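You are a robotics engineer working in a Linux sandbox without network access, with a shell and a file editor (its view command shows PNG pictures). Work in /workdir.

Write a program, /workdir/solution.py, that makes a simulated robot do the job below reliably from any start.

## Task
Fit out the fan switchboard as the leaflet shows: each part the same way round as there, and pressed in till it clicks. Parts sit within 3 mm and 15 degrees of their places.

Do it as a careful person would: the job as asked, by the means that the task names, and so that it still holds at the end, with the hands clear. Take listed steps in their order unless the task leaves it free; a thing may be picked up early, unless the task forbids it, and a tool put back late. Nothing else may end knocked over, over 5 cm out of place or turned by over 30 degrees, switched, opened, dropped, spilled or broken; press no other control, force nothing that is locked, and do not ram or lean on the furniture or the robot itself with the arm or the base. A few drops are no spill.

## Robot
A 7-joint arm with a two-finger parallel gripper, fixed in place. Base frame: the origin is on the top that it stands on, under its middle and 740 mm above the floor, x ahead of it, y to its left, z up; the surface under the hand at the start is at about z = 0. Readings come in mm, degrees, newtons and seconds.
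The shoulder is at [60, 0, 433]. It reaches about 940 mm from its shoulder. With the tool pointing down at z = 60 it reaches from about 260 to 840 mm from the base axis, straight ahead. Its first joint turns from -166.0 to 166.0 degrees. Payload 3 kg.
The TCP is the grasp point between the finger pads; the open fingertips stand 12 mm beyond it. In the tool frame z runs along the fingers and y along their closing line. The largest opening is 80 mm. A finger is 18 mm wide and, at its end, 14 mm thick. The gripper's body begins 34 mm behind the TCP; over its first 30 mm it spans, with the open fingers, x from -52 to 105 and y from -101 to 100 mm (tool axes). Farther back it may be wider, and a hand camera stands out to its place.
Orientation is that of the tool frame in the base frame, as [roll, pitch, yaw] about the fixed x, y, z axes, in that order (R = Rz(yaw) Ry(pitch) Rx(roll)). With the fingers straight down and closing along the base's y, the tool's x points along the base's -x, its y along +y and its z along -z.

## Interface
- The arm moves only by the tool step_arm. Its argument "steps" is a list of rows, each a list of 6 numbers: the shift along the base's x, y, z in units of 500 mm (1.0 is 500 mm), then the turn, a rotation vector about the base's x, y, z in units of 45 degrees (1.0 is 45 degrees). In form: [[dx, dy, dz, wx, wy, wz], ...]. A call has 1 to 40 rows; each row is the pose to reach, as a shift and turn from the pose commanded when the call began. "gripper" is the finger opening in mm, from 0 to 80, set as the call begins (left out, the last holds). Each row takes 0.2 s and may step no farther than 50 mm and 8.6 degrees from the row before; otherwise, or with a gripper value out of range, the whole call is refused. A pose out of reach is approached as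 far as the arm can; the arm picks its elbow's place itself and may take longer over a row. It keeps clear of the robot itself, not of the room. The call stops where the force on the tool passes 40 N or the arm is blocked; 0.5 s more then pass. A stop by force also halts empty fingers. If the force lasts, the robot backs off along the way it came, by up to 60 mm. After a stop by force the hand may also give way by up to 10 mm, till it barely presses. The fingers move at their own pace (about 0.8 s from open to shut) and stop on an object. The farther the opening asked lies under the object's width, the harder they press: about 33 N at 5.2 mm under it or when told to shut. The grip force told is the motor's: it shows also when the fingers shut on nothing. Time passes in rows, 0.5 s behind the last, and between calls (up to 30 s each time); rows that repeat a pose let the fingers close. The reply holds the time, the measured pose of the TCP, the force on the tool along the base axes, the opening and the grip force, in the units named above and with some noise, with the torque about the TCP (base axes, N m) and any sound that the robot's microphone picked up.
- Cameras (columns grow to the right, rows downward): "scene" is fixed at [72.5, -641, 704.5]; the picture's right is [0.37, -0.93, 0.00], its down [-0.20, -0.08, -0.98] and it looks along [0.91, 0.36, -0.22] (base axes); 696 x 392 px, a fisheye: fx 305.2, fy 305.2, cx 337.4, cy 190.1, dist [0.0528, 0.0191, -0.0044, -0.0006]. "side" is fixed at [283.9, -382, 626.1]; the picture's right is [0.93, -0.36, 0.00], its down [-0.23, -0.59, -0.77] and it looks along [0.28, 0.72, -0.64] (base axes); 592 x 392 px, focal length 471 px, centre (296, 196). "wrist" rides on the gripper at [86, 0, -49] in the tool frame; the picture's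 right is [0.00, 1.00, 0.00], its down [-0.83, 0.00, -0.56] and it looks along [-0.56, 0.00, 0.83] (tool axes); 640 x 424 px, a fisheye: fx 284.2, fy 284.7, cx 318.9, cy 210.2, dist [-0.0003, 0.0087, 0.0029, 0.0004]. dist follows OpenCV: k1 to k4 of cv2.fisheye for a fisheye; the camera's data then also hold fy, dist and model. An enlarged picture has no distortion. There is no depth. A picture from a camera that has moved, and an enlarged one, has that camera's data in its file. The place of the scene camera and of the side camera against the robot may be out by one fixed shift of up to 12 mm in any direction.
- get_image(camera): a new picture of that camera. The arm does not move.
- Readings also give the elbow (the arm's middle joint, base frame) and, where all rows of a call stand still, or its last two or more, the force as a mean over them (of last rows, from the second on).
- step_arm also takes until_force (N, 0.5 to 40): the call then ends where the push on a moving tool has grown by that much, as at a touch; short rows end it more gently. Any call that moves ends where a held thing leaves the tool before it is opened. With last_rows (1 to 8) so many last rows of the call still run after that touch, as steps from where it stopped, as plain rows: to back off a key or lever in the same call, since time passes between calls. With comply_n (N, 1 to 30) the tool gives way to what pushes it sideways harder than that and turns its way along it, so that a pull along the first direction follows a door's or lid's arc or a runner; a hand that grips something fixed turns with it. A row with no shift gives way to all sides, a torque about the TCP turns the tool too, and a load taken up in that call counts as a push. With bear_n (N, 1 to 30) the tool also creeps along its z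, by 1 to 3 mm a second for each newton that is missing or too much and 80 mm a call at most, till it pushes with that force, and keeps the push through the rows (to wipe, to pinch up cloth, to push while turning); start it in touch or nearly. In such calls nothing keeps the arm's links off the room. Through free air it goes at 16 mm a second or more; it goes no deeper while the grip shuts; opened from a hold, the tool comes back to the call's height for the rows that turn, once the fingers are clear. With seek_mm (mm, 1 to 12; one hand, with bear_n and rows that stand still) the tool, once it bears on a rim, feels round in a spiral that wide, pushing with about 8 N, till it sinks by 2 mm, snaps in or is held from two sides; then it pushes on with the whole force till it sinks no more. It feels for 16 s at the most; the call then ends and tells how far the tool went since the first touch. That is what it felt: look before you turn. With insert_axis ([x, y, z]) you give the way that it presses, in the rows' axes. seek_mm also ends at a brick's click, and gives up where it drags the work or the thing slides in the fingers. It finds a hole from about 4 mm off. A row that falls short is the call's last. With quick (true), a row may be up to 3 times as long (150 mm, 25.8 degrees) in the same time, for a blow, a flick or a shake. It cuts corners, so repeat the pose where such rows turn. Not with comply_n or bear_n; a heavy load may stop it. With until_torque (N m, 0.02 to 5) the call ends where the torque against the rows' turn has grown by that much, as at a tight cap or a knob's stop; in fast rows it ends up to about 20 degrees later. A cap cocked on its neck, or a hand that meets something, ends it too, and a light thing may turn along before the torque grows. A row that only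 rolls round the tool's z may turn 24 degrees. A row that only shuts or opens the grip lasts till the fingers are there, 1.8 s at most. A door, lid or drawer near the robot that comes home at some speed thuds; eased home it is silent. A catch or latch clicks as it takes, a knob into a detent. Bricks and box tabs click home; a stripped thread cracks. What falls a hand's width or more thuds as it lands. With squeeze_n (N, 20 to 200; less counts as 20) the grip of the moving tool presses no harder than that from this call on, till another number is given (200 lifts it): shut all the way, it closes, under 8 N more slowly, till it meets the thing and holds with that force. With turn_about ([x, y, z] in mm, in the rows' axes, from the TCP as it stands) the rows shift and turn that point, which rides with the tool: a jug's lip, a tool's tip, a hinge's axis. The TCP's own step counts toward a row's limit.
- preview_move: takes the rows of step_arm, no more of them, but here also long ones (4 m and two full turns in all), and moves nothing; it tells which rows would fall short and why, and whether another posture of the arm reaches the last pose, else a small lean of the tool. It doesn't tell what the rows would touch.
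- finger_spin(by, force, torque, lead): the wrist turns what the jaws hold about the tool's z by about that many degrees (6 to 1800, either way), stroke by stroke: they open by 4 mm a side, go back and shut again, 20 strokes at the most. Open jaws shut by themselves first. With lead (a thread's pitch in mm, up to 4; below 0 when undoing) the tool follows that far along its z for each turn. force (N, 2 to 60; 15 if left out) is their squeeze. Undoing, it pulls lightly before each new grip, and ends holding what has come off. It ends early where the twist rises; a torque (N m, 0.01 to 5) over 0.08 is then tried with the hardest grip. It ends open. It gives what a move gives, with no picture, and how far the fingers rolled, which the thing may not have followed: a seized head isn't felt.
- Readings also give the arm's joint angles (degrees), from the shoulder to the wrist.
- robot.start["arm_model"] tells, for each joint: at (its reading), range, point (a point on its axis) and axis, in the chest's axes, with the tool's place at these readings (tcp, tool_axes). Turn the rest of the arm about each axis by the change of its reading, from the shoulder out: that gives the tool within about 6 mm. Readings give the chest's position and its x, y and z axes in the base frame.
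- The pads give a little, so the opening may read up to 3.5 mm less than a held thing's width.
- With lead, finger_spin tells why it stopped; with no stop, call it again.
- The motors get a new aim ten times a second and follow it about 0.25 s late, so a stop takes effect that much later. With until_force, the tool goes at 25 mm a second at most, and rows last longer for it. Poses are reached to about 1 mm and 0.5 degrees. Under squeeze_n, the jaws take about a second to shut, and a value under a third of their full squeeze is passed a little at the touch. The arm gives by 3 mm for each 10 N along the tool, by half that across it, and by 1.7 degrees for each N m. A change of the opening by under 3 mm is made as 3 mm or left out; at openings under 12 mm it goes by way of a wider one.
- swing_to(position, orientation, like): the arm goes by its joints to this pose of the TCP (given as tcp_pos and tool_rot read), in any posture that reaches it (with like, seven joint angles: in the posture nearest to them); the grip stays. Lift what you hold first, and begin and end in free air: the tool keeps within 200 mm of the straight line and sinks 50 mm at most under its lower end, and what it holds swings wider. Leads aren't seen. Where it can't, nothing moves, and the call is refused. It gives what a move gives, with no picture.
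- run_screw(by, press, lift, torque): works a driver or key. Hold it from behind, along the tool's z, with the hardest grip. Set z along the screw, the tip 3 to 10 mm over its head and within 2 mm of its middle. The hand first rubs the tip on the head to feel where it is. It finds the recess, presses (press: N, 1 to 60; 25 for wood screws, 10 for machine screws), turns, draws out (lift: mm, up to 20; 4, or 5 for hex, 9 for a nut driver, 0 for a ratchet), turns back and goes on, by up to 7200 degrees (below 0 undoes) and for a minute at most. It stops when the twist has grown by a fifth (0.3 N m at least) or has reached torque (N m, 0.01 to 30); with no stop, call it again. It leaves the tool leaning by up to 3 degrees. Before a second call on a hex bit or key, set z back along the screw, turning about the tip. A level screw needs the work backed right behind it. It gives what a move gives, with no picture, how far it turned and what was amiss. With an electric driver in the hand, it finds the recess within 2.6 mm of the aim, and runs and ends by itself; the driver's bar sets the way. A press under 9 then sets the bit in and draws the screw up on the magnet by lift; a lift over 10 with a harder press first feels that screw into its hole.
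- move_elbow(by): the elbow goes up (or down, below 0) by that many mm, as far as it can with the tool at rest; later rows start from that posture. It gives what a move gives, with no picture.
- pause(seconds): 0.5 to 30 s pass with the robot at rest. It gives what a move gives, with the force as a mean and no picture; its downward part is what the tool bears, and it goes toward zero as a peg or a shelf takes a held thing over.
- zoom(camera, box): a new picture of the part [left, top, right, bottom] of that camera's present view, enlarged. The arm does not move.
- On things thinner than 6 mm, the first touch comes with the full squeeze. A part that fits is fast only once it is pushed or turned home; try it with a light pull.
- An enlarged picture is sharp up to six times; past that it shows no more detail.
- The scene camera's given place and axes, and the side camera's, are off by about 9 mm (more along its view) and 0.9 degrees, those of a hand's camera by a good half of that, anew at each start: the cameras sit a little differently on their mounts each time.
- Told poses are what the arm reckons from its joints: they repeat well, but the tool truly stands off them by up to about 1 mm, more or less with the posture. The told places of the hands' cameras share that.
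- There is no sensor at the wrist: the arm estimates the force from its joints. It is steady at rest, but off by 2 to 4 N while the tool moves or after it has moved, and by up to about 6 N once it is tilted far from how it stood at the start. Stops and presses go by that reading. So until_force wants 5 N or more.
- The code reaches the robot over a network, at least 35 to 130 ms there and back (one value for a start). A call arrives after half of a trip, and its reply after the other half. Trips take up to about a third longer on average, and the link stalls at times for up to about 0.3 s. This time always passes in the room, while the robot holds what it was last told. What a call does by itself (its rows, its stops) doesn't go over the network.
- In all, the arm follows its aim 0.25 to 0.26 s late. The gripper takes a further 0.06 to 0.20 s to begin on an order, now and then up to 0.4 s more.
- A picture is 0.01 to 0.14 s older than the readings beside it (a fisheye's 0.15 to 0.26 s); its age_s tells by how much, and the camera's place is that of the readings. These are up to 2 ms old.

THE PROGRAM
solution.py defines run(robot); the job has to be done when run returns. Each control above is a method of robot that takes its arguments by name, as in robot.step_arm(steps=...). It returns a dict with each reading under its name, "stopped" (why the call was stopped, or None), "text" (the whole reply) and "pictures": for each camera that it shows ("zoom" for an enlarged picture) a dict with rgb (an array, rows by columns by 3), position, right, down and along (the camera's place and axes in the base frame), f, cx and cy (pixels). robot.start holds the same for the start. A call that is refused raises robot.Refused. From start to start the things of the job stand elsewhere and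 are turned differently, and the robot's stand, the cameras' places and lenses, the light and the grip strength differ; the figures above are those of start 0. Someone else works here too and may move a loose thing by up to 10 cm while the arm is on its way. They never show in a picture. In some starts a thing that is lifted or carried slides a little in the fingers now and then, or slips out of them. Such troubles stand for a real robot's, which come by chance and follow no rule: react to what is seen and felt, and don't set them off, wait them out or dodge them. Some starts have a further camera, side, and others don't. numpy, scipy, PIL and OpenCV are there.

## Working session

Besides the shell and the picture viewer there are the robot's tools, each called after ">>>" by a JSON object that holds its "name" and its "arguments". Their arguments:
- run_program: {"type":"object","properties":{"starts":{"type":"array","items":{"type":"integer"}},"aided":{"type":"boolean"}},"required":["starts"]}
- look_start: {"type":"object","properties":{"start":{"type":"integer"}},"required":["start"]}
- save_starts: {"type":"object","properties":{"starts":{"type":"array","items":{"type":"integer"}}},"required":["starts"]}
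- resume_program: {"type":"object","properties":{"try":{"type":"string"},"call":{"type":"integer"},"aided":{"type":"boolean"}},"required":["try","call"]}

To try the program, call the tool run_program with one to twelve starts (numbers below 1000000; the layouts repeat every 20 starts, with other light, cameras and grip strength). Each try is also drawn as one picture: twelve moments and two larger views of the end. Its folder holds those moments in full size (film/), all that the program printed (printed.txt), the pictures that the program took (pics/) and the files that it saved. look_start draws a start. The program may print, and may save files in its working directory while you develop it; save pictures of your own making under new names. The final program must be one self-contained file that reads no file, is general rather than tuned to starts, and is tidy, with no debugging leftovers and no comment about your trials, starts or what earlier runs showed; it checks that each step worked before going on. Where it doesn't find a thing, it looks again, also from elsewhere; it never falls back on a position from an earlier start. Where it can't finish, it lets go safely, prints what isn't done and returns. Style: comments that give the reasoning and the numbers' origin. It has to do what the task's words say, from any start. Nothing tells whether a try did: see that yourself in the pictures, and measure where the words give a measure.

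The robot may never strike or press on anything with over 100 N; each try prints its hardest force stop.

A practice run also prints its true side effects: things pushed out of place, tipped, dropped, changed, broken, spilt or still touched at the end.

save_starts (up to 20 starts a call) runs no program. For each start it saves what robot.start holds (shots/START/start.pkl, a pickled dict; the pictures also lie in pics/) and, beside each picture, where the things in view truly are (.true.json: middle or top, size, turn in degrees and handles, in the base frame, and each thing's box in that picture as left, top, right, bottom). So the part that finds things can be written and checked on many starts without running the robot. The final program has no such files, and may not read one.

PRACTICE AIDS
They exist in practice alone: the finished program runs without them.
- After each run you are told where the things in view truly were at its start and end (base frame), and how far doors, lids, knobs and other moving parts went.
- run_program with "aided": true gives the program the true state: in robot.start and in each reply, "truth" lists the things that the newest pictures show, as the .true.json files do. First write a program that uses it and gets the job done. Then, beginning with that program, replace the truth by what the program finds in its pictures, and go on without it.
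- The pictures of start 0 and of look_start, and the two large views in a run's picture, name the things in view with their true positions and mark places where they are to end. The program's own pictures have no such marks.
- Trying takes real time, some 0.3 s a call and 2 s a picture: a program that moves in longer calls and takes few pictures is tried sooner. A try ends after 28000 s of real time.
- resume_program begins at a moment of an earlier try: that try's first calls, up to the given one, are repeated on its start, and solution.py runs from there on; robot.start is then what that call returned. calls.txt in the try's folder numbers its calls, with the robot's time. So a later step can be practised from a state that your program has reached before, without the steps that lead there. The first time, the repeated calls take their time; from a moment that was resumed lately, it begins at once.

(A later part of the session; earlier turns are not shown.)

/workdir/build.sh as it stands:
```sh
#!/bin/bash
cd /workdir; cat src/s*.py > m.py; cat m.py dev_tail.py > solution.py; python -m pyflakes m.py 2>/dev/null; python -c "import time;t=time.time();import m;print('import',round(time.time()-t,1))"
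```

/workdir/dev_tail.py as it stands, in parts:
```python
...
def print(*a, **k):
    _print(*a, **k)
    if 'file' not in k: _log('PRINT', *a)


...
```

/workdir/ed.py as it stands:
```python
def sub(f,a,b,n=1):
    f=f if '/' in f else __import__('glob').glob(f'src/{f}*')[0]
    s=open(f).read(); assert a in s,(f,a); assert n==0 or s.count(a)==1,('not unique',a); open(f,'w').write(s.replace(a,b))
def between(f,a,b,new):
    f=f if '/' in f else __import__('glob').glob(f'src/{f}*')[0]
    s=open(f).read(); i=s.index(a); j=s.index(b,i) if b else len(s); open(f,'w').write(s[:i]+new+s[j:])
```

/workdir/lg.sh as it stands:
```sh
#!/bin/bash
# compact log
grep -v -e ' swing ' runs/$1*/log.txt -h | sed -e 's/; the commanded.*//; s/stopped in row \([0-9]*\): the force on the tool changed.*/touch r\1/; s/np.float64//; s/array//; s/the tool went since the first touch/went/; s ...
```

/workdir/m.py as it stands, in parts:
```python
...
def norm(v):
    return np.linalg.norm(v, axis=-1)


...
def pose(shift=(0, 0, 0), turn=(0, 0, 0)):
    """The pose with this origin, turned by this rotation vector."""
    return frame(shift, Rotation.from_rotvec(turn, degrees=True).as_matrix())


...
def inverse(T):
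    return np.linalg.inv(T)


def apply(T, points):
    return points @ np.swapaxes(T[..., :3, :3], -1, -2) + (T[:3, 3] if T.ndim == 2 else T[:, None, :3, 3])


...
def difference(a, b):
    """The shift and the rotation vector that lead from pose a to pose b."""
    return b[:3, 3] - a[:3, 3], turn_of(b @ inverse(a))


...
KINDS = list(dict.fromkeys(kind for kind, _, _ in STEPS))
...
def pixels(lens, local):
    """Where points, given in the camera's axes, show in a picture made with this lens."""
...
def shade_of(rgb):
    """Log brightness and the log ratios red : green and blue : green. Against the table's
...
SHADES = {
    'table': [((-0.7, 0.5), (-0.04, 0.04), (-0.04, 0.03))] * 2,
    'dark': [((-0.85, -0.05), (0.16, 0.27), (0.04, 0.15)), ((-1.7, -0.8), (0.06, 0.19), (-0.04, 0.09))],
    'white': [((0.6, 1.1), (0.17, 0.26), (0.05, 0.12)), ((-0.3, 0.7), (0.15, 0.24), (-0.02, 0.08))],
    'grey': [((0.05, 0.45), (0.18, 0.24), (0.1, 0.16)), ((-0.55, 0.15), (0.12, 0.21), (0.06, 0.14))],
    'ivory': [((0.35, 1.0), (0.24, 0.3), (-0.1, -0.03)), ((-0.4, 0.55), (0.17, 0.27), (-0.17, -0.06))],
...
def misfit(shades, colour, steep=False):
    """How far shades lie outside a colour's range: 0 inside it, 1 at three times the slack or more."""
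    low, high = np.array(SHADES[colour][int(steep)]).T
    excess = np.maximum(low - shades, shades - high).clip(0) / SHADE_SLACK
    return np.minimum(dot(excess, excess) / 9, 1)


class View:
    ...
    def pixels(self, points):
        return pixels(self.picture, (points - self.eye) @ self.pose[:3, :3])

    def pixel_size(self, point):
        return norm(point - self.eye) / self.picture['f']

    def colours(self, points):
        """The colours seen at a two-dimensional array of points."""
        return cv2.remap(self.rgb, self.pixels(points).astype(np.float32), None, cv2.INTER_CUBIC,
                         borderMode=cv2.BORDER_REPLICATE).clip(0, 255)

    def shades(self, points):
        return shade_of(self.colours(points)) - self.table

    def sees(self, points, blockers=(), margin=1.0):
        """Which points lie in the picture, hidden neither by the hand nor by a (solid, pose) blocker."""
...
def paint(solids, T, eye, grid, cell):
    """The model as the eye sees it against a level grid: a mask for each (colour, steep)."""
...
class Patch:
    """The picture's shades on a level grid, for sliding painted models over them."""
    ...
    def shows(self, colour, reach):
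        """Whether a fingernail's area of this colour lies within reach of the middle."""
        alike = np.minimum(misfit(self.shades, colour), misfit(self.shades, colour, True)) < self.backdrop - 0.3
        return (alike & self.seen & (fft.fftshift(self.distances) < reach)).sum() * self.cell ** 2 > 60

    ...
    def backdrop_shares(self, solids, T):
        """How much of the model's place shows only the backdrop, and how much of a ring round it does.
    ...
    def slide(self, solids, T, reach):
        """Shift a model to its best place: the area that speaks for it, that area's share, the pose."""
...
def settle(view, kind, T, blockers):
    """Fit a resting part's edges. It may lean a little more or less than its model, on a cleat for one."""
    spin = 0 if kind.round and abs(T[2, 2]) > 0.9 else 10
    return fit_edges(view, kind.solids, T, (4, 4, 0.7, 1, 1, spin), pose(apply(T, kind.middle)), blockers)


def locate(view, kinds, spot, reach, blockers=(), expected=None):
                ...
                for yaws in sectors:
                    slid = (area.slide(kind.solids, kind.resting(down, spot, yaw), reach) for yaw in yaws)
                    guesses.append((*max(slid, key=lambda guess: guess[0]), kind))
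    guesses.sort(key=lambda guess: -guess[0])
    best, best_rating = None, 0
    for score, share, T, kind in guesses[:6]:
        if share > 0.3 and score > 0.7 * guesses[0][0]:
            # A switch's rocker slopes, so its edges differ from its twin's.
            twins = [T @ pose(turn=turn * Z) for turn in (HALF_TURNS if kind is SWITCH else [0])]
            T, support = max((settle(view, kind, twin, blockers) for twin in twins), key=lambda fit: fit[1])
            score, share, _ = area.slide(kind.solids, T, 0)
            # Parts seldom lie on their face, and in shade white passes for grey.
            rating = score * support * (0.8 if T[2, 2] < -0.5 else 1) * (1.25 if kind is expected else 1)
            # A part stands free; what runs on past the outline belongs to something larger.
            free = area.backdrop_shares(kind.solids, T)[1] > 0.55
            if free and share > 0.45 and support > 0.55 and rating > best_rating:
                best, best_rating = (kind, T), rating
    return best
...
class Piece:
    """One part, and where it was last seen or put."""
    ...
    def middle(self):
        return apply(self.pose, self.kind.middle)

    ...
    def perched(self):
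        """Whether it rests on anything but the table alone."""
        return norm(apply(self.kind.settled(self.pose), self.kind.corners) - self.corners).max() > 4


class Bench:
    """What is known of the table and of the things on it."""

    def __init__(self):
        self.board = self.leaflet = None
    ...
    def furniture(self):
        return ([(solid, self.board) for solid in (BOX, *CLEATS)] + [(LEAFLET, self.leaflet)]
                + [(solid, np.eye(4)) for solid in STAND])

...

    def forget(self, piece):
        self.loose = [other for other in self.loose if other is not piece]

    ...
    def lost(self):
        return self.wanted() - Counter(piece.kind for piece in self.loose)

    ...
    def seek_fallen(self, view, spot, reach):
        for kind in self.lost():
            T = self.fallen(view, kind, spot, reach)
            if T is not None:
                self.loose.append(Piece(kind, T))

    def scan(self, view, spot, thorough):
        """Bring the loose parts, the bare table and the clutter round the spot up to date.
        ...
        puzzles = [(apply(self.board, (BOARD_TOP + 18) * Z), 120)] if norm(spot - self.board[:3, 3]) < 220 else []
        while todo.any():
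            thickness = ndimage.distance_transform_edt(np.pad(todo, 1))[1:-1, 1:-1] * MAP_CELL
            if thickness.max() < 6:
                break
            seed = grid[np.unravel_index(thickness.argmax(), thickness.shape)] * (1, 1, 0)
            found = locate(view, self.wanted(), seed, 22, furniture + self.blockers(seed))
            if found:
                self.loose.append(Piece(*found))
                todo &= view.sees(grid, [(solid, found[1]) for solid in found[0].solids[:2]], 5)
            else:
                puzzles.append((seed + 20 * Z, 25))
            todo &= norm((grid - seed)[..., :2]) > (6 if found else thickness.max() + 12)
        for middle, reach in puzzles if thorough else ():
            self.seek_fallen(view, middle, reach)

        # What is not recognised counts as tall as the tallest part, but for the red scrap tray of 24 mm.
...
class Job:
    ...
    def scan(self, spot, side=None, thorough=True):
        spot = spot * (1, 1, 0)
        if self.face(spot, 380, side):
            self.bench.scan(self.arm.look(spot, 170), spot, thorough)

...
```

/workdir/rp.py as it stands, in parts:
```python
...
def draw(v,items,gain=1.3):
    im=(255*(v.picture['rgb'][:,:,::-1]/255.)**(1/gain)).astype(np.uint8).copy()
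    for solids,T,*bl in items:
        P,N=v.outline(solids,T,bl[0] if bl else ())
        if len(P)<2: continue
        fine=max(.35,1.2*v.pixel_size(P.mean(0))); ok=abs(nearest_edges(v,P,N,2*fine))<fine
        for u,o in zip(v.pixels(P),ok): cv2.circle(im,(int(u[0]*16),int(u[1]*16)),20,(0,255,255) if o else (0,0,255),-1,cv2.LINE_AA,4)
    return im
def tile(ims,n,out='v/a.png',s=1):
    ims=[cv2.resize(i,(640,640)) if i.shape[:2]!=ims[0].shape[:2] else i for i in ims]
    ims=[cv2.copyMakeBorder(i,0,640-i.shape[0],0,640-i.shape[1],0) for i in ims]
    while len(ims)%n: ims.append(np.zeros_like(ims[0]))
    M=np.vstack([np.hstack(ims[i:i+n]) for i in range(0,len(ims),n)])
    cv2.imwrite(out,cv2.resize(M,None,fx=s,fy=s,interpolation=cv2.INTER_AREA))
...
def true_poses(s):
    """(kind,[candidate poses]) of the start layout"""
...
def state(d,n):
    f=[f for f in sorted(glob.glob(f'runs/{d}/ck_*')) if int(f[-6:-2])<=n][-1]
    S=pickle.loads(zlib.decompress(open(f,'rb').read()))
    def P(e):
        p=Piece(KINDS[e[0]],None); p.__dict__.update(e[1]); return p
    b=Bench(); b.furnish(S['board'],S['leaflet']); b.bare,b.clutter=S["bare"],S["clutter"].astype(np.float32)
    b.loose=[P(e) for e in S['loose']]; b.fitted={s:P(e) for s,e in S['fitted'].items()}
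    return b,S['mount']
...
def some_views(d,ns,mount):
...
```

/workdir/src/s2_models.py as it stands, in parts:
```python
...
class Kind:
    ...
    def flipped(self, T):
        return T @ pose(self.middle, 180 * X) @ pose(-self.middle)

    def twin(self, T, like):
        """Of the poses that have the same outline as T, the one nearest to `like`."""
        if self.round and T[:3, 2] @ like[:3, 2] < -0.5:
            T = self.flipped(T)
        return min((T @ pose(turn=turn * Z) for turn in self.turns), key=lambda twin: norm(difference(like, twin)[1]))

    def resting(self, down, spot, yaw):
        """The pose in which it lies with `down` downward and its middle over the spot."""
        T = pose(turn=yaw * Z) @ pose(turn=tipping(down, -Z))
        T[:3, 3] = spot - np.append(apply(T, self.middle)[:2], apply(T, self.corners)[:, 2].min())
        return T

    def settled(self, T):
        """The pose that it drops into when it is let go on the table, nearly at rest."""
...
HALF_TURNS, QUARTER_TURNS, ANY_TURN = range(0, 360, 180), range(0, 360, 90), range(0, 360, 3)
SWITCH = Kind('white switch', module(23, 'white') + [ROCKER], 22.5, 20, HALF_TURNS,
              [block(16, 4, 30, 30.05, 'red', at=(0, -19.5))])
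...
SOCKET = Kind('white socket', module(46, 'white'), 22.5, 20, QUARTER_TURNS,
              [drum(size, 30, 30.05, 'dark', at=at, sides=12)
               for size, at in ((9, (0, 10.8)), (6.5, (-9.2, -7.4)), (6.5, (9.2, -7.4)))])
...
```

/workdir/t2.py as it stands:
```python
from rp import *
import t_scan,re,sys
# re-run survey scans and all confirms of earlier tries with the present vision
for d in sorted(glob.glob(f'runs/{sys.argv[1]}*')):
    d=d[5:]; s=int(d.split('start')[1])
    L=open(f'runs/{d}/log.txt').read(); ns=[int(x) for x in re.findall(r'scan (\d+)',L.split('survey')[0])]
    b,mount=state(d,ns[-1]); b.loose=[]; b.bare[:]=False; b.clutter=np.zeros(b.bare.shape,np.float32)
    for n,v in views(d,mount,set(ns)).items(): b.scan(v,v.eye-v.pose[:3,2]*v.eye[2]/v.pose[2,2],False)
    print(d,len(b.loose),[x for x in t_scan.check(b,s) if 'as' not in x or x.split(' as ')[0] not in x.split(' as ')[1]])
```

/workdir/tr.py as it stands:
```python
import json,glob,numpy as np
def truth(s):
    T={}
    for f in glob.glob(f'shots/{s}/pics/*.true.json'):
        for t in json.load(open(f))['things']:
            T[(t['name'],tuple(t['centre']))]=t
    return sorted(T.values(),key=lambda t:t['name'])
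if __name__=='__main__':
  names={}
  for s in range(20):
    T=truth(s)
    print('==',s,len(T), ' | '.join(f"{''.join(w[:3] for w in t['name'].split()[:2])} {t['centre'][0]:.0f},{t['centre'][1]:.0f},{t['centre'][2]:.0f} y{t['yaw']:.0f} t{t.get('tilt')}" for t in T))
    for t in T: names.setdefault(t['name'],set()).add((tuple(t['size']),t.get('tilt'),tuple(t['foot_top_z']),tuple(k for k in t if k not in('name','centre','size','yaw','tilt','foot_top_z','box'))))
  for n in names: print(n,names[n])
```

```bash
cd /workdir && ./lg.sh 020_start52 190 | awk '/^survey/{print} /step 2 /{p=1} /step 3 /{p=0} p' | grep -v -e 'seat \[' -e PRINT -e 'call ' | head -90
```

```text
survey 68 [ 450.4 -232.3 0. ] up1.00 y-90 mount [-1.1 -4.6 6.1] [ 0.1 -0.2 0. ] 10 parts leaflet [ 432.4 -518.3 0. ] up1.00 y-88
== 192 t346 step 2 white switch [ 671.6 -264.9 9.1] up0.12 y112
 SETBACK 196 in confirm the part in view is the ivory fuse holder
 scan 203 [ 694. -256.] + [] - []
 scan 207 [ 694. -256.] + [] - []
 scan 211 [ 694. -256.] + [] - []
 scan 215 [ 791. -362.] + [] - []
 fallen 219 white switch 120 None
 fallen 219 white socket 120 None
 scan 219 [ 561. -362.] + [] - []
 scan 223 [790. -92.] + [] - []
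 fallen 227 white switch 120 None
 fallen 227 white socket 120 None
 fallen 227 white switch 25 [ -43.9 -174.9 9.1] up0.12 y10
 fallen 227 white socket 25 None
 scan 227 [560. -62.] + ['white switch [497. -72. 11.] up0.1'] - []
== 227 t389 step 2 white switch [494.3 -57.4 9.1] up0.12 y-169
 confirm 231 [-0.4 0.3 -0.6] [-0. 0. 0.] [0.97, 0.92, 0.97]
 take 235 [-11. 446. 15. 0. 0. 69.] w 45.0 reads 45.1 cost 0.0
 put 243 [ -3. 458. 61. -0. -0. -30.]
== 243 t423 step 2 white switch [494.9 -34.5 9.1] up0.12 y-64
 confirm 251 [-0.1 -0.8 -0. ] [ 0.1 -0.1 0.1] [0.97, 0.88, 0.97]
 take 255 [ -3. 459. 17. -15. 26. -209.] w 45.0 reads 45.1 cost 1.1
 SETBACK 262 in travel the arm stopped in row 1: the held thing left the tool
 scan 269 [512. -20.] + ['white switch [577. -34. 18.] up-1.0'] - []
== 269 t466 step 2 white switch [576.4 -36.2 32.6] up-0.99 y-109
 confirm 273 [-0.2 0.4 -0.1] [ 0. -0. 0.1] [0.97, 0.61, 0.96]
 take 277 [ -4. 518. 14. 0. 0. -71.] w 23.4 reads 22.4 cost 1.0
 put 285 [ -3. 474. 63. 0. 0. 30.]
== 285 t499 step 2 white switch [530.4 -27.2 36.8] up-0.99 y150
 confirm 293 [-0.4 4.1 3.9] [-0. 0.2 0.9] [0.29, 0.32, 0.39]
 confirm 301 [ 0.5 -0.6 0. ] [0.2 0. 0.1] [0.32, 0.39, 0.99]
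 take 305 [ -3. 471. 14. 0. 0. 27.] w 23.4 reads 22.4 cost 0.8
 put 311 [ -3. 466. 63. -0. 0. 27.]
== 311 t544 step 2 white switch [522.4 -19.1 36.8] up-0.99 y149
 confirm 321 [-0.7 0.8 4.2] [ 0. -0. -0.6] [0.37, 0.37, 0.37]
 confirm 331 [-0.2 -0.8 0.3] [ 0.2 -0. 0.2] [0.37, 0.37, 0.97]
 take 335 [ -3. 467. 14. 0. 0. 27.] w 23.3 reads 22.3 cost 0.8
 put 341 [ -3. 465. 64. -0. -0. 29.]
== 341 t595 step 2 white switch [522.5 -19. 36.8] up-0.99 y147
 confirm 351 [-4.5 0.8 4. ] [0. 0.3 2.7] [0.37, 0.35, 0.36]
 confirm 359 [ 0.4 -0.7 0.5] [ 0.2 -0.1 0.6] [0.35, 0.36, 0.98]
 take 363 [ -2. 467. 14. 0. 0. 35.] w 23.4 reads 22.4 cost 0.8
 put 371 [ -2. 464. 64. 0. 0. -26.]
== 371 t650 step 2 white switch [522.3 -20.7 36.8] up-0.99 y-155
 confirm 379 [2. 5.8 3.6] [-0.2 0.6 0.1] [0.37, 0.41, 0.41]
 confirm 387 [-1.1 -1.4 0.2] [0.3 0.3 4.9] [0.41, 0.41, 0.97]
 take 391 [ -3. 463. 14. 0. 0. -25.] w 23.4 reads 22.4 cost 0.9
 put 399 [ -3. 458. 64. 0. -0. 24.]
== 399 t701 step 2 white switch [514.3 -19.2 36.8] up-0.99 y151
 confirm 409 [-0.3 4.6 3.5] [-0. -0.4 -3.2] [0.25, 0.25, 0.25]
 confirm 419 [ 1. -1.4 0.4] [ 0.2 -0.1 -0.4] [0.25, 0.25, 0.97]
 take 423 [ -3. 455. 14. 0. 0. 20.] w 23.3 reads 22.3 cost 0.9
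 put 431 [ -3. 449. 63. 0. 0. -32.]
== 431 t759 step 2 white switch [506.4 -20.8 36.8] up-0.99 y-153
 fallen 439 white switch 25 [ -57.7 -211.9 8.6] up0.93 y29
 confirm 439 [ 0.4 2. 28.1] [-166.2 2.1 -0. ] [0.39, 0.46, 0.68]
 fallen 447 white switch 25 [ -55.6 -209.8 34.3] up-1.00 y30
 confirm 447 [ 1. 6.6 24.9] [156.3 1.3 -0.6] [0.44, 0.56, 0.65]
 take 451 [ -3. 445. 21. 0. 0. -33.] w 22.9 reads 21.9 cost 0.9
 SETBACK 453 in travel the arm stopped in row 22: the held thing left the tool
 fallen 462 white socket 120 None
 scan 462 [508. -22.] + ['white switch [508. -36. 18.] up-1.0'] - []
== 462 t815 step 2 white switch [508.1 -37.6 32.7] up-0.99 y95
 confirm 466 [ 0.3 -0.7 -0.1] [-0. 0.2 -0.5] [0.9, 0.24, 0.25]
 take 470 [ -4. 454. 16. -8. 42. -11.] w 46.3 reads 44.9 cost 2.1
 put 480 [ -4. 446. 66. -11. 31. -200.]
== 480 t855 step 2 white switch [526.9 -20.7 9.1] up0.12 y-67
 confirm 490 [-0.1 2.8 -1.6] [ 5.9 0.2 -0.9] [0.93, 0.94, 0.77]
 take 494 [ -4. 446. 16. 7. -19. -21.] w 45.1 reads 45.1 cost 3.6
 SETBACK 496 in travel the arm stopped in row 12: the held thing left the tool
 fallen 505 white socket 120 None
 scan 505 [510. -27.] + ['white switch [470. -2. 18.] up-1.0'] - []
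== 505 t895 step 2 white switch [468.9 -0.4 32.6] up-0.99 y-49
 confirm 511 [ 0.1 -0.7 -0.1] [ 0.2 -0.1 -0.2] [0.36, 0.96, 0.95]
 take 515 [ -0. 412. 17. 24. 21. -131.] w 23.0 reads 22.3 cost 1.8
 put 523 [ -3. 439. 71. -27. 46. -30.]
== 523 t929 step 2 white switch [515.3 -12.1 18.7] up0.17 y27
 confirm 529 [-0.1 0.2 -1.7] [ 0. -0.9 -0.2] [0.94, 0.8, 0.94]
 take 533 [ -3. 435. 26. 9. -15. -29.] w 23.0 reads 23.0 cost 2.7
 SETBACK 535 in travel the arm stopped in row 14: the held thing left the tool
 fallen 542 white switch 120 None
 fallen 542 white socket 120 None
 fallen 542 white switch 25 None
 fallen 542 white socket 25 None
 fallen 542 white switch 25 None
 fallen 542 white socket 25 None
 scan 542 [506. -20.] + [] - []
 fallen 546 white switch 120 None
 fallen 546 white socket 120 None
```

```bash
cd /workdir && python - <<'E'
from ed import *
between('s2','''    def twin(self, T, like):''','''    def resting(self''','''    def twins(self, T):
        """The poses that have the same outline as T. On its face a part is propped up its own way, so there are none."""
        return [T @ pose(turn=turn * Z) for turn in (self.turns if T[2, 2] > -0.5 else [0])]

    def twin(self, T, like):
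        """Of the poses that have the same outline as T, the one nearest to `like`."""
        if self.round and T[:3, 2] @ like[:3, 2] < -0.5:
            T = self.flipped(T)
        return min(self.twins(T), key=lambda twin: norm(difference(like, twin)[1]))

''')
sub('s2','''"""The poses that have the same outline as T. On its face a part is propped up its own way, so there are none."""''','''"""The poses with the same outline as T. A part on its face has no twin: what stands out there tilts it."""''')
sub('s3','''            twins = [T @ pose(turn=turn * Z) for turn in (HALF_TURNS if kind is SWITCH else [0])]
''','''            twins = kind.twins(T) if kind is SWITCH else [T]
''')
E
./build.sh; ./lg.sh 020_start52 230 | awk '/^survey/{exit} /scan/' ; cat > e9.py <<'E'
from rp import *
import re
d='020_start52'; L=open(f'runs/{d}/log.txt').read(); ns=[int(x) for x in re.findall(r'scan (\d+)',L.split('survey')[0])]
b,mount=state(d,ns[-1]); V=some_views(d,ns,mount); ims=[]
for p in ([238,-275,15],[497,-75,11],[684,-260,11]):
    p=np.array(p,float); k=0
    for n,v in V.items():
        if v.sees(p[None],b.furniture())[0] and k<3:
            k+=1; u=v.pixels(p); w=int(70/v.pixel_size(p)); c=cv2.getRectSubPix(np.ascontiguousarray(v.picture['rgb'][:,:,::-1]),(2*w,2*w),tuple(map(float,u)))
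            c=cv2.resize(c,(640,640)); cv2.putText(c,f'{n} {np.exp(v.table[0]):.0f}',(10,50),0,1.6,(0,0,255),3); ims.append(c)
tile(ims,4,s=0.45)
E
python e9.py
```

```text
import 0.5
 scan 40 [340. -62.] + ['black dimmer knob [353. -79. 9.] up-0.0'] - []
 scan 40 [ 120. -103.] + [] - []
 scan 46 [ 120. -353.] + ['cream fan regulator [ 124. -408. 14.] up1.0', 'white switch [ 278. -369. 11.] up0.1', 'grey dimmer [ 131. -260. 11.] up0.1'] - []
 scan 50 [ 341. -362.] + ['blue regulator knob [ 395. -374. 8.] up1.0', 'green fuse carrier [ 502. -379. 8.] up0.0'] - []
 scan 56 [ 561. -362.] + ['white switch [ 685. -259. 11.] up0.1', 'white switch [ 789. -254. 11.] up0.1'] - []
 scan 60 [ 791. -362.] + [] - []
 scan 64 [790. -92.] + ['red indicator [662. -39. 11.] up0.1', 'white switch [ 663. -133. 11.] up0.1'] - []
 scan 68 [560. -62.] + [] - []
```

View /workdir/v/a.png

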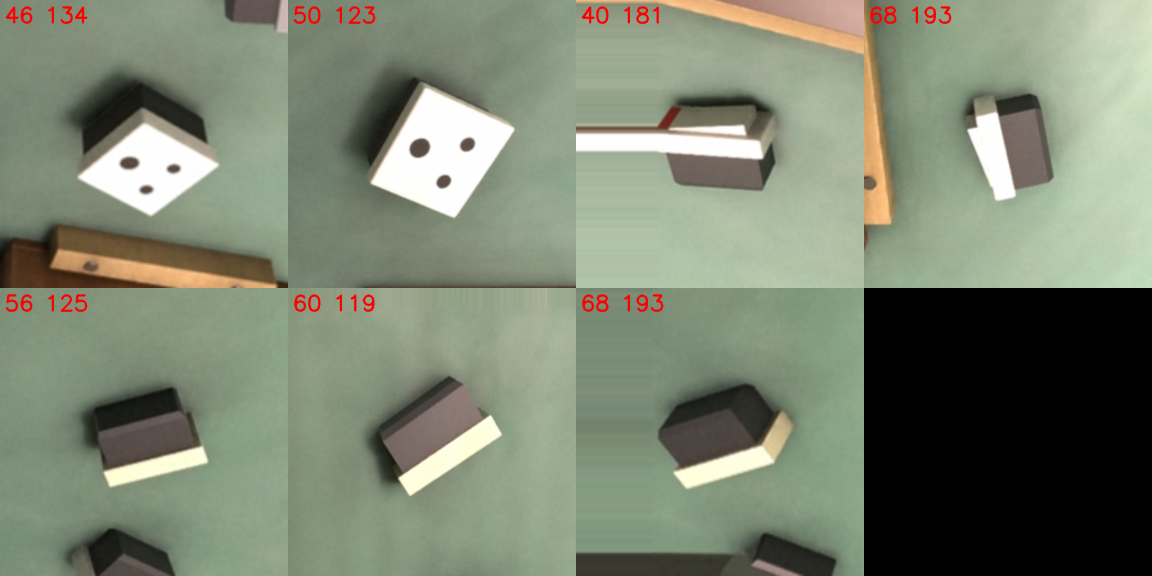

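```bash
cd /workdir && cat > e10.py <<'E'
from rp import *
import re
d='020_start52'; L=open(f'runs/{d}/log.txt').read(); ns=[int(x) for x in re.findall(r'scan (\d+)',L.split('survey')[0])]
b,mount=state(d,ns[-1]); V=some_views(d,ns,mount)
def rep(k,T,n):
    v=V[n]; area=Patch(v,apply(T,k.middle)*(1,1,0)+12*Z,1.25,b.furniture())
    s,sh,T=area.slide(k.solids,T,12); T,sup=settle(v,k,T,b.furniture()); s,sh,_=area.slide(k.solids,T,0)
    print(k.name,n,'table',v.table,'score',round(s),round(sh,2),'sup',round(sup,2),'free',np.round(area.backdrop_shares(k.solids,T),2),'shows',area.shows(k.solids[1].colour,50))
    for key,mask in paint(k.solids,T,v.eye,area.grid,area.cell).items():
        mask=ndimage.binary_erosion(mask)
        if mask.sum()>10: print('    ',key,mask.sum(),np.median(area.shades[mask],0),np.median(v.colours(area.grid)[mask],0).round(),round(float(misfit(area.shades[mask],*key).mean()),2))
for k,c in true_poses(52):
    mid=apply(c[0],k.middle)
    for p,nn in (([238,-275],[46,50]),([497,-75],[68]),([684,-260],[56,60])):
        if norm(mid[:2]-p)<15:
            for n in nn:
                v=V[n]; area=Patch(v,mid*(1,1,0)+12*Z,1.25,b.furniture())
                rep(k,max(c,key=lambda T:settle(v,k,area.slide(k.solids,T,12)[2],())[1]),n)
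E
python e10.py; ./lg.sh 020_start57 230 | awk '/^survey/{exit} /scan/'
```

```text
ivory fuse holder 56 table [ 4.83 -0.13 -0.17] score 1194 0.48 sup 0.85 free [0.04 0.99] shows False
     ('ivory', np.False_) 271 [0.71 0.13 0.02] [254. 254. 217.] 1.0
     ('ivory', np.True_) 15 [-0.46  0.14 -0.04] [88. 88. 68.] 0.38
     ('dark', np.False_) 545 [-0.48  0.24  0.12] [88. 78. 74.] 0.0
     ('dark', np.True_) 349 [-1.46  0.07  0.03] [25. 27. 23.] 0.01
ivory fuse holder 60 table [ 4.78 -0.13 -0.18] score 587 0.36 sup 0.99 free [0.07 0.96] shows False
     ('ivory', np.False_) 245 [0.7  0.11 0.03] [254. 254. 222.] 1.0
     ('dark', np.False_) 475 [-0.17  0.23  0.12] [129. 112. 107.] 0.0
     ('dark', np.True_) 50 [-1.01  0.02  0.  ] [45. 49. 41.] 0.18
white socket 46 table [ 4.9  -0.1  -0.15] score 1014 0.24 sup 0.95 free [0.05 0.93] shows True
     ('dark', np.True_) 433 [-1.3   0.09 -0.02] [30. 32. 26.] 0.02
     ('white', np.False_) 1376 [0.85 0.1  0.15] [254. 254. 254.] 0.71
     ('white', np.True_) 431 [-0.02  0.14  0.03] [138. 131. 116.] 0.06
white socket 50 table [ 4.81 -0.11 -0.16] score 30 0.01 sup 0.95 free [0.04 0.95] shows True
     ('dark', np.True_) 19 [-1.28  0.11 -0.05] [31. 31. 23.] 0.07
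     ('white', np.False_) 1355 [0.92 0.1  0.15] [254. 254. 254.] 0.71
     ('white', np.True_) 102 [-0.15  0.13 -0.01] [113. 109.  91.] 0.08
white switch 68 table [ 5.26 -0.11 -0.15] score 742 0.41 sup 0.81 free [0.08 1.  ] shows True
     ('white', np.True_) 46 [-0.32  0.11 -0.01] [130. 129. 108.] 0.3
     ('white', np.False_) 296 [0.6  0.1  0.15] [254. 254. 254.] 0.69
     ('dark', np.True_) 62 [-1.3   0.04 -0.01] [41. 44. 36.] 0.07
     ('dark', np.False_) 477 [-0.44  0.21  0.09] [118. 105.  99.] 0.0
 scan 40 [ 63. 339.] + ['white socket [ 56. 305. 13.] up1.0', 'cream fan regulator [220. 239. 13.] up1.0', 'black dimmer knob [ 43. 381. 9.] up-0.0'] - []
 scan 40 [104. 119.] + [] - []
 scan 44 [354. 120.] + ['blue regulator knob [441. 124. 8.] up1.0'] - []
 scan 48 [363. 340.] + [] - []
 scan 52 [362. 560.] + ['white switch [241. 698. 11.] up0.1', 'white switch [320. 669. 11.] up0.1', 'red indicator [325. 761. 11.] up0.1', 'green fuse carrier [247. 773. 8.] up0.0'] - []
 scan 56 [362. 790.] + [] - []
 scan 62 [ 92. 789.] + ['ivory fuse holder [ 85. 741. 11.] up0.1', 'white switch [152. 624. 11.] up0.1'] - []
 scan 66 [ 62. 559.] + ['white switch [ 57. 530. 11.] up0.1'] - []
```

```bash
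cd /workdir && python - <<'E'
from ed import *
sub('s3','''        return shade_of(self.colours(points)) - self.table
''','''        colours = self.colours(points)
        shades = shade_of(colours) - self.table
        # Where red and green are burnt out their ratio is lost. Only white and ivory get so bright; blue tells which.
        burnt = colours[..., :2].min(-1) > 243
        white, ivory = (np.mean(SHADES[colour][0], 1) for colour in ('white', 'ivory'))
        shades[burnt] = np.where(shades[burnt][:, 2:] > 0.045, white, ivory)
        return shades
''')
E
./build.sh; (python t2.py 020 > t2a.txt &  python t2.py 019 > t2b.txt; python t2.py 018 >> t2b.txt;  wait); cut -c1-250 t2a.txt t2b.txt; cat > e9.py <<'E'
from rp import *
import re
d='020_start57'; L=open(f'runs/{d}/log.txt').read(); ns=[int(x) for x in re.findall(r'scan (\d+)',L.split('survey')[0])]
b,mount=state(d,ns[-1]); V=some_views(d,ns,mount); ims=[]
for p in ([296,178,11],):
    p=np.array(p,float); k=0
    for n,v in V.items():
        if v.sees(p[None])[0] and k<4:
            k+=1; u=v.pixels(p); w=int(90/v.pixel_size(p)); c=cv2.getRectSubPix(np.ascontiguousarray(v.picture['rgb'][:,:,::-1]),(2*w,2*w),tuple(map(float,u)))
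            c=cv2.resize(c,(640,640)); cv2.putText(c,f'{n} {np.exp(v.table[0]):.0f}',(10,50),0,1.6,(0,0,255),3); ims.append(c)
tile(ims,3,s=0.5)
E
python e9.py
```

```text
import 0.5
020_start46 12 []
020_start47 12 []
020_start49 12 []
020_start50 12 []
020_start51 12 []
020_start52 12 []
020_start53 12 []
020_start54 12 []
020_start55 12 []
020_start57 11 ['MISSING grey dimmer [296. 178.  11.]', 'white socket as cream fan regulator [ 0.4 -0.7  0.1] 0deg']
019_start39 12 []
019_start43 12 []
019_start44 12 []
019_start45 12 []
018_start18 12 []
018_start19 12 []
```

View /workdir/v/a.png

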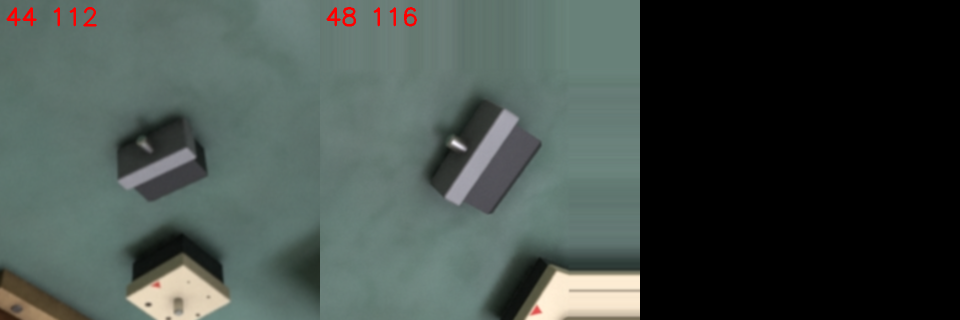

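```bash
cd /workdir && cat > e10.py <<'E'
from rp import *
import re,sys
d='020_start57'; L=open(f'runs/{d}/log.txt').read(); ns=[int(x) for x in re.findall(r'scan (\d+)',L.split('survey')[0])]
b,mount=state(d,ns[-1]); V=some_views(d,ns+[73],mount)
def rep(k,T,n):
    v=V[n]; area=Patch(v,apply(T,k.middle)*(1,1,0)+12*Z,1.25,b.furniture())
    s,sh,T=area.slide(k.solids,T,12); T,sup=settle(v,k,T,b.furniture()); s,sh,_=area.slide(k.solids,T,0)
    print(k.name,n,'table',v.table,'score',round(s),round(sh,2),'sup',round(sup,2),'free',np.round(area.backdrop_shares(k.solids,T),2),'shows',area.shows(k.solids[1].colour,50))
    raw=shade_of(v.colours(area.grid))-v.table
    for key,mask in paint(k.solids,T,v.eye,area.grid,area.cell).items():
        mask=ndimage.binary_erosion(mask)
        if mask.sum()>10: print('    ',key,mask.sum(),np.median(area.shades[mask],0),np.median(raw[mask],0),np.median(v.colours(area.grid)[mask],0).round(),round(float(misfit(area.shades[mask],*key).mean()),2))
for k,c in true_poses(57):
    mid=apply(c[0],k.middle)
    for p,nn in (([296,178],[44,48]),([55,306],[40]),([219,240],[40,44]),([59,533],[66]),([85,742],[62])):
        if norm(mid[:2]-p)<15:
            for n in nn:
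                v=V[n]; area=Patch(v,mid*(1,1,0)+12*Z,1.25,b.furniture())
                rep(k,max(c,key=lambda T:settle(v,k,area.slide(k.solids,T,12)[2],())[1]),n)
E
python e10.py
```

```text
cream fan regulator 40 table [ 4.96 -0.2  -0.04] score 2153 0.79 sup 1.0 free [0.02 0.69] shows True
     ('ivory', np.False_) 1305 [ 0.46  0.26 -0.11] [ 0.17  0.27 -0.11] [176. 164. 140.] 0.06
     ('metal', np.False_) 14 [ 0.16  0.2  -0.01] [-0.13  0.22 -0.01] [120. 118. 114.] 0.0
cream fan regulator 44 table [ 4.72 -0.17 -0.05] score 3407 0.79 sup 0.9 free [0.03 0.92] shows True
     ('dark', np.True_) 486 [-1.51  0.06 -0.02] [-1.5   0.03 -0.02] [16. 19. 17.] 0.1
     ('ivory', np.False_) 1225 [ 0.64  0.27 -0.07] [ 0.65  0.24 -0.07] [225. 210. 184.] 0.03
     ('ivory', np.True_) 448 [-0.2   0.22 -0.15] [-0.19  0.2  -0.15] [92. 91. 72.] 0.03
     ('metal', np.True_) 47 [ 0.19  0.27 -0.11] [ 0.2   0.25 -0.11] [141. 132. 112.] 0.0
grey dimmer 44 table [ 4.72 -0.17 -0.05] score 886 0.39 sup 0.89 free [0.13 0.99] shows True
     ('dark', np.False_) 297 [-0.46  0.18  0.1 ] [-0.45  0.17  0.1 ] [62. 63. 66.] 0.05
     ('dark', np.True_) 28 [-0.99  0.02  0.01] [-0.98  0.01  0.01] [31. 37. 35.] 0.2
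     ('grey', np.False_) 191 [0.32 0.19 0.1 ] [0.34 0.18 0.1 ] [146. 146. 154.] 0.01
     ('grey', np.True_) 509 [-0.7   0.12  0.01] [-0.69  0.11  0.01] [47. 50. 48.] 0.47
     ('metal', np.False_) 12 [-0.04  0.19  0.06] [-0.03  0.18  0.06] [101. 101. 100.] 0.02
     ('metal', np.True_) 15 [-0.53  0.08 -0.05] [-0.52  0.07 -0.05] [54. 63. 57.] 0.64
grey dimmer 48 table [ 4.75 -0.18 -0.05] score 807 0.45 sup 0.87 free [0.09 1.  ] shows True
     ('dark', np.False_) 367 [-0.28  0.18  0.11] [-0.23  0.19  0.12] [83. 82. 88.] 0.02
     ('grey', np.False_) 212 [0.35 0.18 0.1 ] [0.4  0.18 0.11] [162. 161. 171.] 0.0
     ('grey', np.True_) 241 [-0.75  0.11 -0.01] [-0.69  0.11 -0.  ] [49. 52. 49.] 0.76
ivory fuse holder 62 table [ 4.86 -0.23 -0.07] score 1427 0.81 sup 0.89 free [0.07 1.  ] shows True
     ('ivory', np.False_) 264 [ 0.59  0.29 -0.05] [ 0.56  0.28 -0.05] [235. 222. 197.] 0.0
     ('ivory', np.True_) 41 [-0.35  0.17 -0.1 ] [-0.38  0.16 -0.1 ] [80. 87. 73.] 0.03
     ('dark', np.False_) 466 [-0.39  0.23  0.12] [-0.41  0.23  0.12] [75. 75. 80.] 0.0
     ('dark', np.True_) 81 [-1.2   0.07  0.  ] [-1.23  0.06  0.  ] [26. 32. 30.] 0.04
white socket 40 table [ 4.96 -0.2  -0.04] score -270 -0.08 sup 0.85 free [0.04 0.94] shows True
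     ('dark', np.True_) 122 [-1.49  0.07 -0.04] [-1.5   0.08 -0.03] [22. 26. 23.] 0.04
     ('white', np.False_) 1368 [ 0.69  0.26 -0.07] [0.84 0.21 0.04] [255. 254. 255.] 0.89
     ('white', np.True_) 222 [-0.29  0.14 -0.04] [-0.31  0.14 -0.03] [ 94. 100.  93.] 0.18
white switch 66 table [ 4.95 -0.23 -0.05] score 1508 0.78 sup 0.89 free [0.06 1.  ] shows True
     ('white', np.True_) 29 [-0.42  0.15 -0.03] [-0.43  0.15 -0.03] [81. 89. 80.] 0.28
     ('white', np.False_) 321 [0.86 0.21 0.08] [0.83 0.23 0.06] [254. 253. 254.] 0.01
     ('dark', np.True_) 97 [-1.06  0.01 -0.  ] [-1.07  0.01 -0.  ] [34. 45. 42.] 0.28
     ('dark', np.False_) 503 [-0.38  0.23  0.12] [-0.4   0.23  0.12] [85. 85. 91.] 0.0
```

```bash
cd /workdir && python - <<'E'
from ed import *
sub('s3','''        shades[burnt] = np.where(shades[burnt][:, 2:] > 0.045, white, ivory)
''','''        shades[burnt] = np.where((colours[burnt][:, 2:] > 243) | (shades[burnt][:, 2:] > 0.045), white, ivory)
''')
sub('s3',"((-0.55, 0.15), (0.12, 0.21), (0.06, 0.14))","((-0.75, 0.15), (0.11, 0.21), (0.01, 0.14))")
sub('s3',"((-0.3, 0.7), (0.15, 0.24), (-0.02, 0.08))","((-0.4, 0.7), (0.13, 0.24), (-0.03, 0.08))")
sub('s3',"((-1.7, -0.8), (0.06, 0.19), (-0.04, 0.09))","((-1.7, -0.8), (0.04, 0.19), (-0.04, 0.09))")
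E
./build.sh; ls runs | tr '\n' ' '; ( (python t2.py 020; python t2.py 018; python t2.py 015) > t2a.txt 2>&1 &  (python t2.py 019; python t2.py 017; python t2.py 016) > t2b.txt 2>&1;  wait); cut -c1-250 t2a.txt t2b.txt
```

```text
import 0.7
002_start1 003_start8 004_start0 005_start5 006_start8 007_start5 008_start16 009_start0 009_start3 009_start4 010_start4 011_start4 012_start0 013_start0 014_start0 015_start1 015_start2 015_start3 015_start4 016_start24 016_start25 016_start26 016_start27 016_start28 016_start29 017_start30 017_start31 017_start32 017_start33 017_start34 017_start35 017_start36 017_start37 018_start18 018_start19 019_start39 019_start43 019_start44 019_start45 020_start46 020_start47 020_start49 020_start50 020_start51 020_start52 020_start53 020_start54 020_start55 020_start57 020_start46 12 []
020_start47 12 []
020_start49 12 []
020_start50 12 []
020_start51 12 []
020_start52 12 []
020_start53 12 []
020_start54 12 []
020_start55 12 []
020_start57 12 []
018_start18 12 []
018_start19 12 []
015_start1 12 []
015_start2 12 []
015_start3 12 []
015_start4 12 []
019_start39 12 []
019_start43 12 []
019_start44 12 []
019_start45 13 ['EXTRA black dimmer knob [178.  20.   9.]']
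017_start30 12 []
017_start31 13 ['EXTRA white switch [624. 336.  21.]']
017_start32 12 []
017_start33 12 []
017_start34 12 []
017_start35 12 []
017_start36 12 []
017_start37 12 []
016_start24 12 []
016_start25 14 ['EXTRA black dimmer knob [179.  17.   9.]', 'EXTRA black dimmer knob [198.  17.   9.]']
016_start26 12 []
016_start27 12 []
016_start28 12 []
016_start29 12 ['cream fan regulator as white socket [ 0.2 -0.3 -0.2] 0deg']
```

```bash
cd /workdir && mkdir -p old && cat src_020/s*.py > old/m.py && cp rp.py t2.py t_scan.py tr.py old/ && ln -sfn /workdir/runs old/runs && ln -sfn /workdir/shots old/shots && (cd old && for r in 019_start45 017_start31 016_start25 016_start29; do python t2.py $r; done) 2>&1 | cut -c1-200; cat > e9.py <<'E'
from rp import *
import re,m
ims=[]
for d,p in (('019_start45',[178,20,9]),('017_start31',[624,336,21]),('016_start25',[188,17,9]),('016_start29',[311,264,20])):
    L=open(f'runs/{d}/log.txt').read(); ns=[int(x) for x in re.findall(r'scan (\d+)',L.split('survey')[0])]
    b,mount=state(d,ns[-1]); b.loose=[]; b.bare[:]=False; b.clutter=np.zeros(b.bare.shape,np.float32); p=np.array(p,float); done=set()
    for n,v in some_views(d,ns,mount).items():
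        b.scan(v,v.eye-v.pose[:3,2]*v.eye[2]/v.pose[2,2],False)
        new=[q for q in b.loose if norm(q.middle-p)<20 and id(q) not in done]
        if new:
            done|={id(q) for q in new}; im=draw(v,[(q.kind.solids,q.pose) for q in new],1.0)
            u=v.pixels(p); w=int(90/v.pixel_size(p)); c=cv2.resize(cv2.getRectSubPix(im,(2*w,2*w),tuple(map(float,u))),(640,640))
            cv2.putText(c,f'{d} {n}',(10,50),0,1.4,(0,0,255),3); ims.append(c)
tile(ims,4,s=0.5)
E
python e9.py
```

```text
019_start45 12 []
017_start31 12 []
016_start25 12 []
016_start29 12 ['cream fan regulator as white socket [ 0.2 -0.3 -0.2] 0deg']
```

View /workdir/v/a.png

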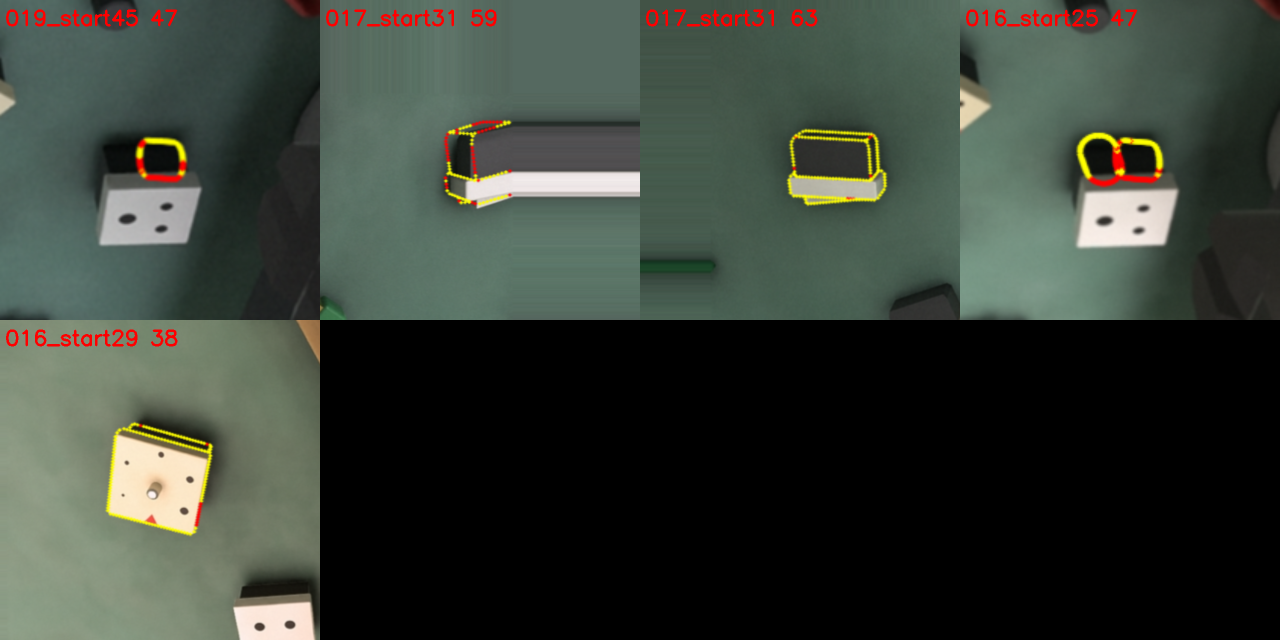

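```bash
cd /workdir && python - <<'E'
from ed import *
sub('s5','''        return norm(apply(self.kind.settled(self.pose), self.kind.corners) - self.corners).max() > 4
''','''        return norm(apply(self.kind.settled(self.pose), self.kind.corners) - self.corners).max() > 4

    def covers(self, other):
        """Whether the other's middle lies in this piece or within 5 of it; the thinnest part would keep 8 away."""
        local = np.append(apply(inverse(self.pose), other.middle), 1)
        return any((solid.planes @ local).max() + solid.fillet < 5 for solid in self.kind.solids)
''')
sub('s5','''    def forget(self, piece):''','''    def add(self, piece):
        """Two things cannot share a place, so whatever is listed there was a mistaken glimpse of this one."""
        self.loose = [other for other in self.loose if not piece.covers(other)] + [piece]

    def forget(self, piece):''')
sub('s5','self.loose.append(Piece(kind, T))','self.add(Piece(kind, T))')
sub('s5','self.loose.append(Piece(*found))','self.add(Piece(*found))')
sub('s5','.max() + solid.fillet < 5','.max() - solid.fillet < 5')
E
./build.sh; (for r in 019_start45 017_start31; do python t2.py $r; done > t2a.txt &  python t2.py 016_start25 > t2b.txt; wait); cat t2a.txt t2b.txt
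```

```text
import 0.6
019_start45 13 ['EXTRA black dimmer knob [178.  20.   9.]']
017_start31 12 []
016_start25 14 ['EXTRA black dimmer knob [179.  17.   9.]', 'EXTRA black dimmer knob [198.  17.   9.]']
```

```bash
cd /workdir && cat > e11.py <<'E'
from rp import *
import re,m
lo=m.locate
def loc(v,kinds,spot,*a,**k):
    r=lo(v,kinds,spot,*a,**k)
    if norm(spot[:2]-[180,10])<70: print('   locate',n,spot.round(),r and (r[0].name,apply(r[1],r[0].middle).round()))
    return r
m.locate=loc
for d in ('019_start45','016_start25'):
    L=open(f'runs/{d}/log.txt').read(); ns=[int(x) for x in re.findall(r'scan (\d+)',L.split('survey')[0])]
    b,mount=state(d,ns[-1]); b.loose=[]; b.bare[:]=False; b.clutter=np.zeros(b.bare.shape,np.float32)
    print(d,[apply(c[0],k.middle).round() for k,c in true_poses(5) if k is SOCKET])
    for n,v in some_views(d,ns,mount).items():
        b.scan(v,v.eye-v.pose[:3,2]*v.eye[2]/v.pose[2,2],False)
        if n==47:
            s=[p for p in b.loose if p.kind is SOCKET]; print('  socket',[p.middle.round() for p in s])
            for k,c in true_poses(5):
                if k is SOCKET: print('  sees',v.sees(apply(c[0],k.corners),b.furniture()).mean())
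E
python e11.py; grep -h 'truly, at the start' -m1 runs/019_start45/*.txt 2>/dev/null | head -1 | cut -c1-100
```

```text
019_start45 [array([185.,  38.,  13.])]
   locate 41 [180.  34.   0.] ('white socket', array([186.,  38.,  13.]))
   locate 47 [178.   8.   0.] ('black dimmer knob', array([178.,  20.,   9.]))
   locate 47 [200.  10.   0.] None
  socket [array([186.,  38.,  13.])]
  sees 1.0
016_start25 [array([185.,  38.,  13.])]
   locate 41 [180.  35.   0.] ('white socket', array([186.,  39.,  13.]))
   locate 47 [187.   8.   0.] ('black dimmer knob', array([179.,  17.,   9.]))
   locate 47 [201.   8.   0.] ('black dimmer knob', array([198.,  17.,   9.]))
   locate 47 [133.  10.   0.] None
   locate 47 [131. -14.   0.] None
  socket [array([186.,  39.,  13.])]
  sees 1.0
```

```bash
cd /workdir && python - <<'E'
from ed import *
between('s5','''    def add(self, piece):''','''    def forget(self, piece):''','''    def add(self, piece):
        """Two things cannot share a place. A small part is easily seen in a large one's shadow; else the new look counts."""
        rivals = [other for other in self.loose if piece.covers(other) or other.covers(piece)]
        if all(other.kind.radius < piece.kind.radius + 8 for other in rivals):
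            self.loose = [other for other in self.loose if other not in rivals] + [piece]

''')
sub('s5','''"""Two things cannot share a place. A small part is easily seen in a large one's shadow; else the new look counts."""''','''"""Two things cannot share a place: the newer look counts, unless it took a larger part's shadow for a knob."""''')
sub('s5','self.add(Piece(kind, T))','self.loose.append(Piece(kind, T))')
E
./build.sh; python -c "
from m import *
print([(k.name,round(k.radius)) for k in KINDS])"; (for r in 019_start45 017_start31; do python t2.py $r; done > t2a.txt &  python t2.py 016_start25 > t2b.txt; wait); cat t2a.txt t2b.txt;  awk 'length>120{print FILENAME": "FNR": "length}' src/*.py
```

```text
import 0.4
[('white switch', 30), ('red indicator', 30), ('ivory fuse holder', 30), ('green fuse carrier', 22), ('cream fan regulator', 36), ('grey dimmer', 30), ('white socket', 36), ('black dimmer knob', 12), ('blue regulator knob', 17)]
019_start45 12 []
017_start31 12 []
016_start25 12 []
```

```bash
cd /workdir && cat drops.txt && ./build.sh && rm -rf src_021 && cp -r src src_021 && rm -rf runs/00* runs/01[0-4]*
```

```text
0
import 0.4
```

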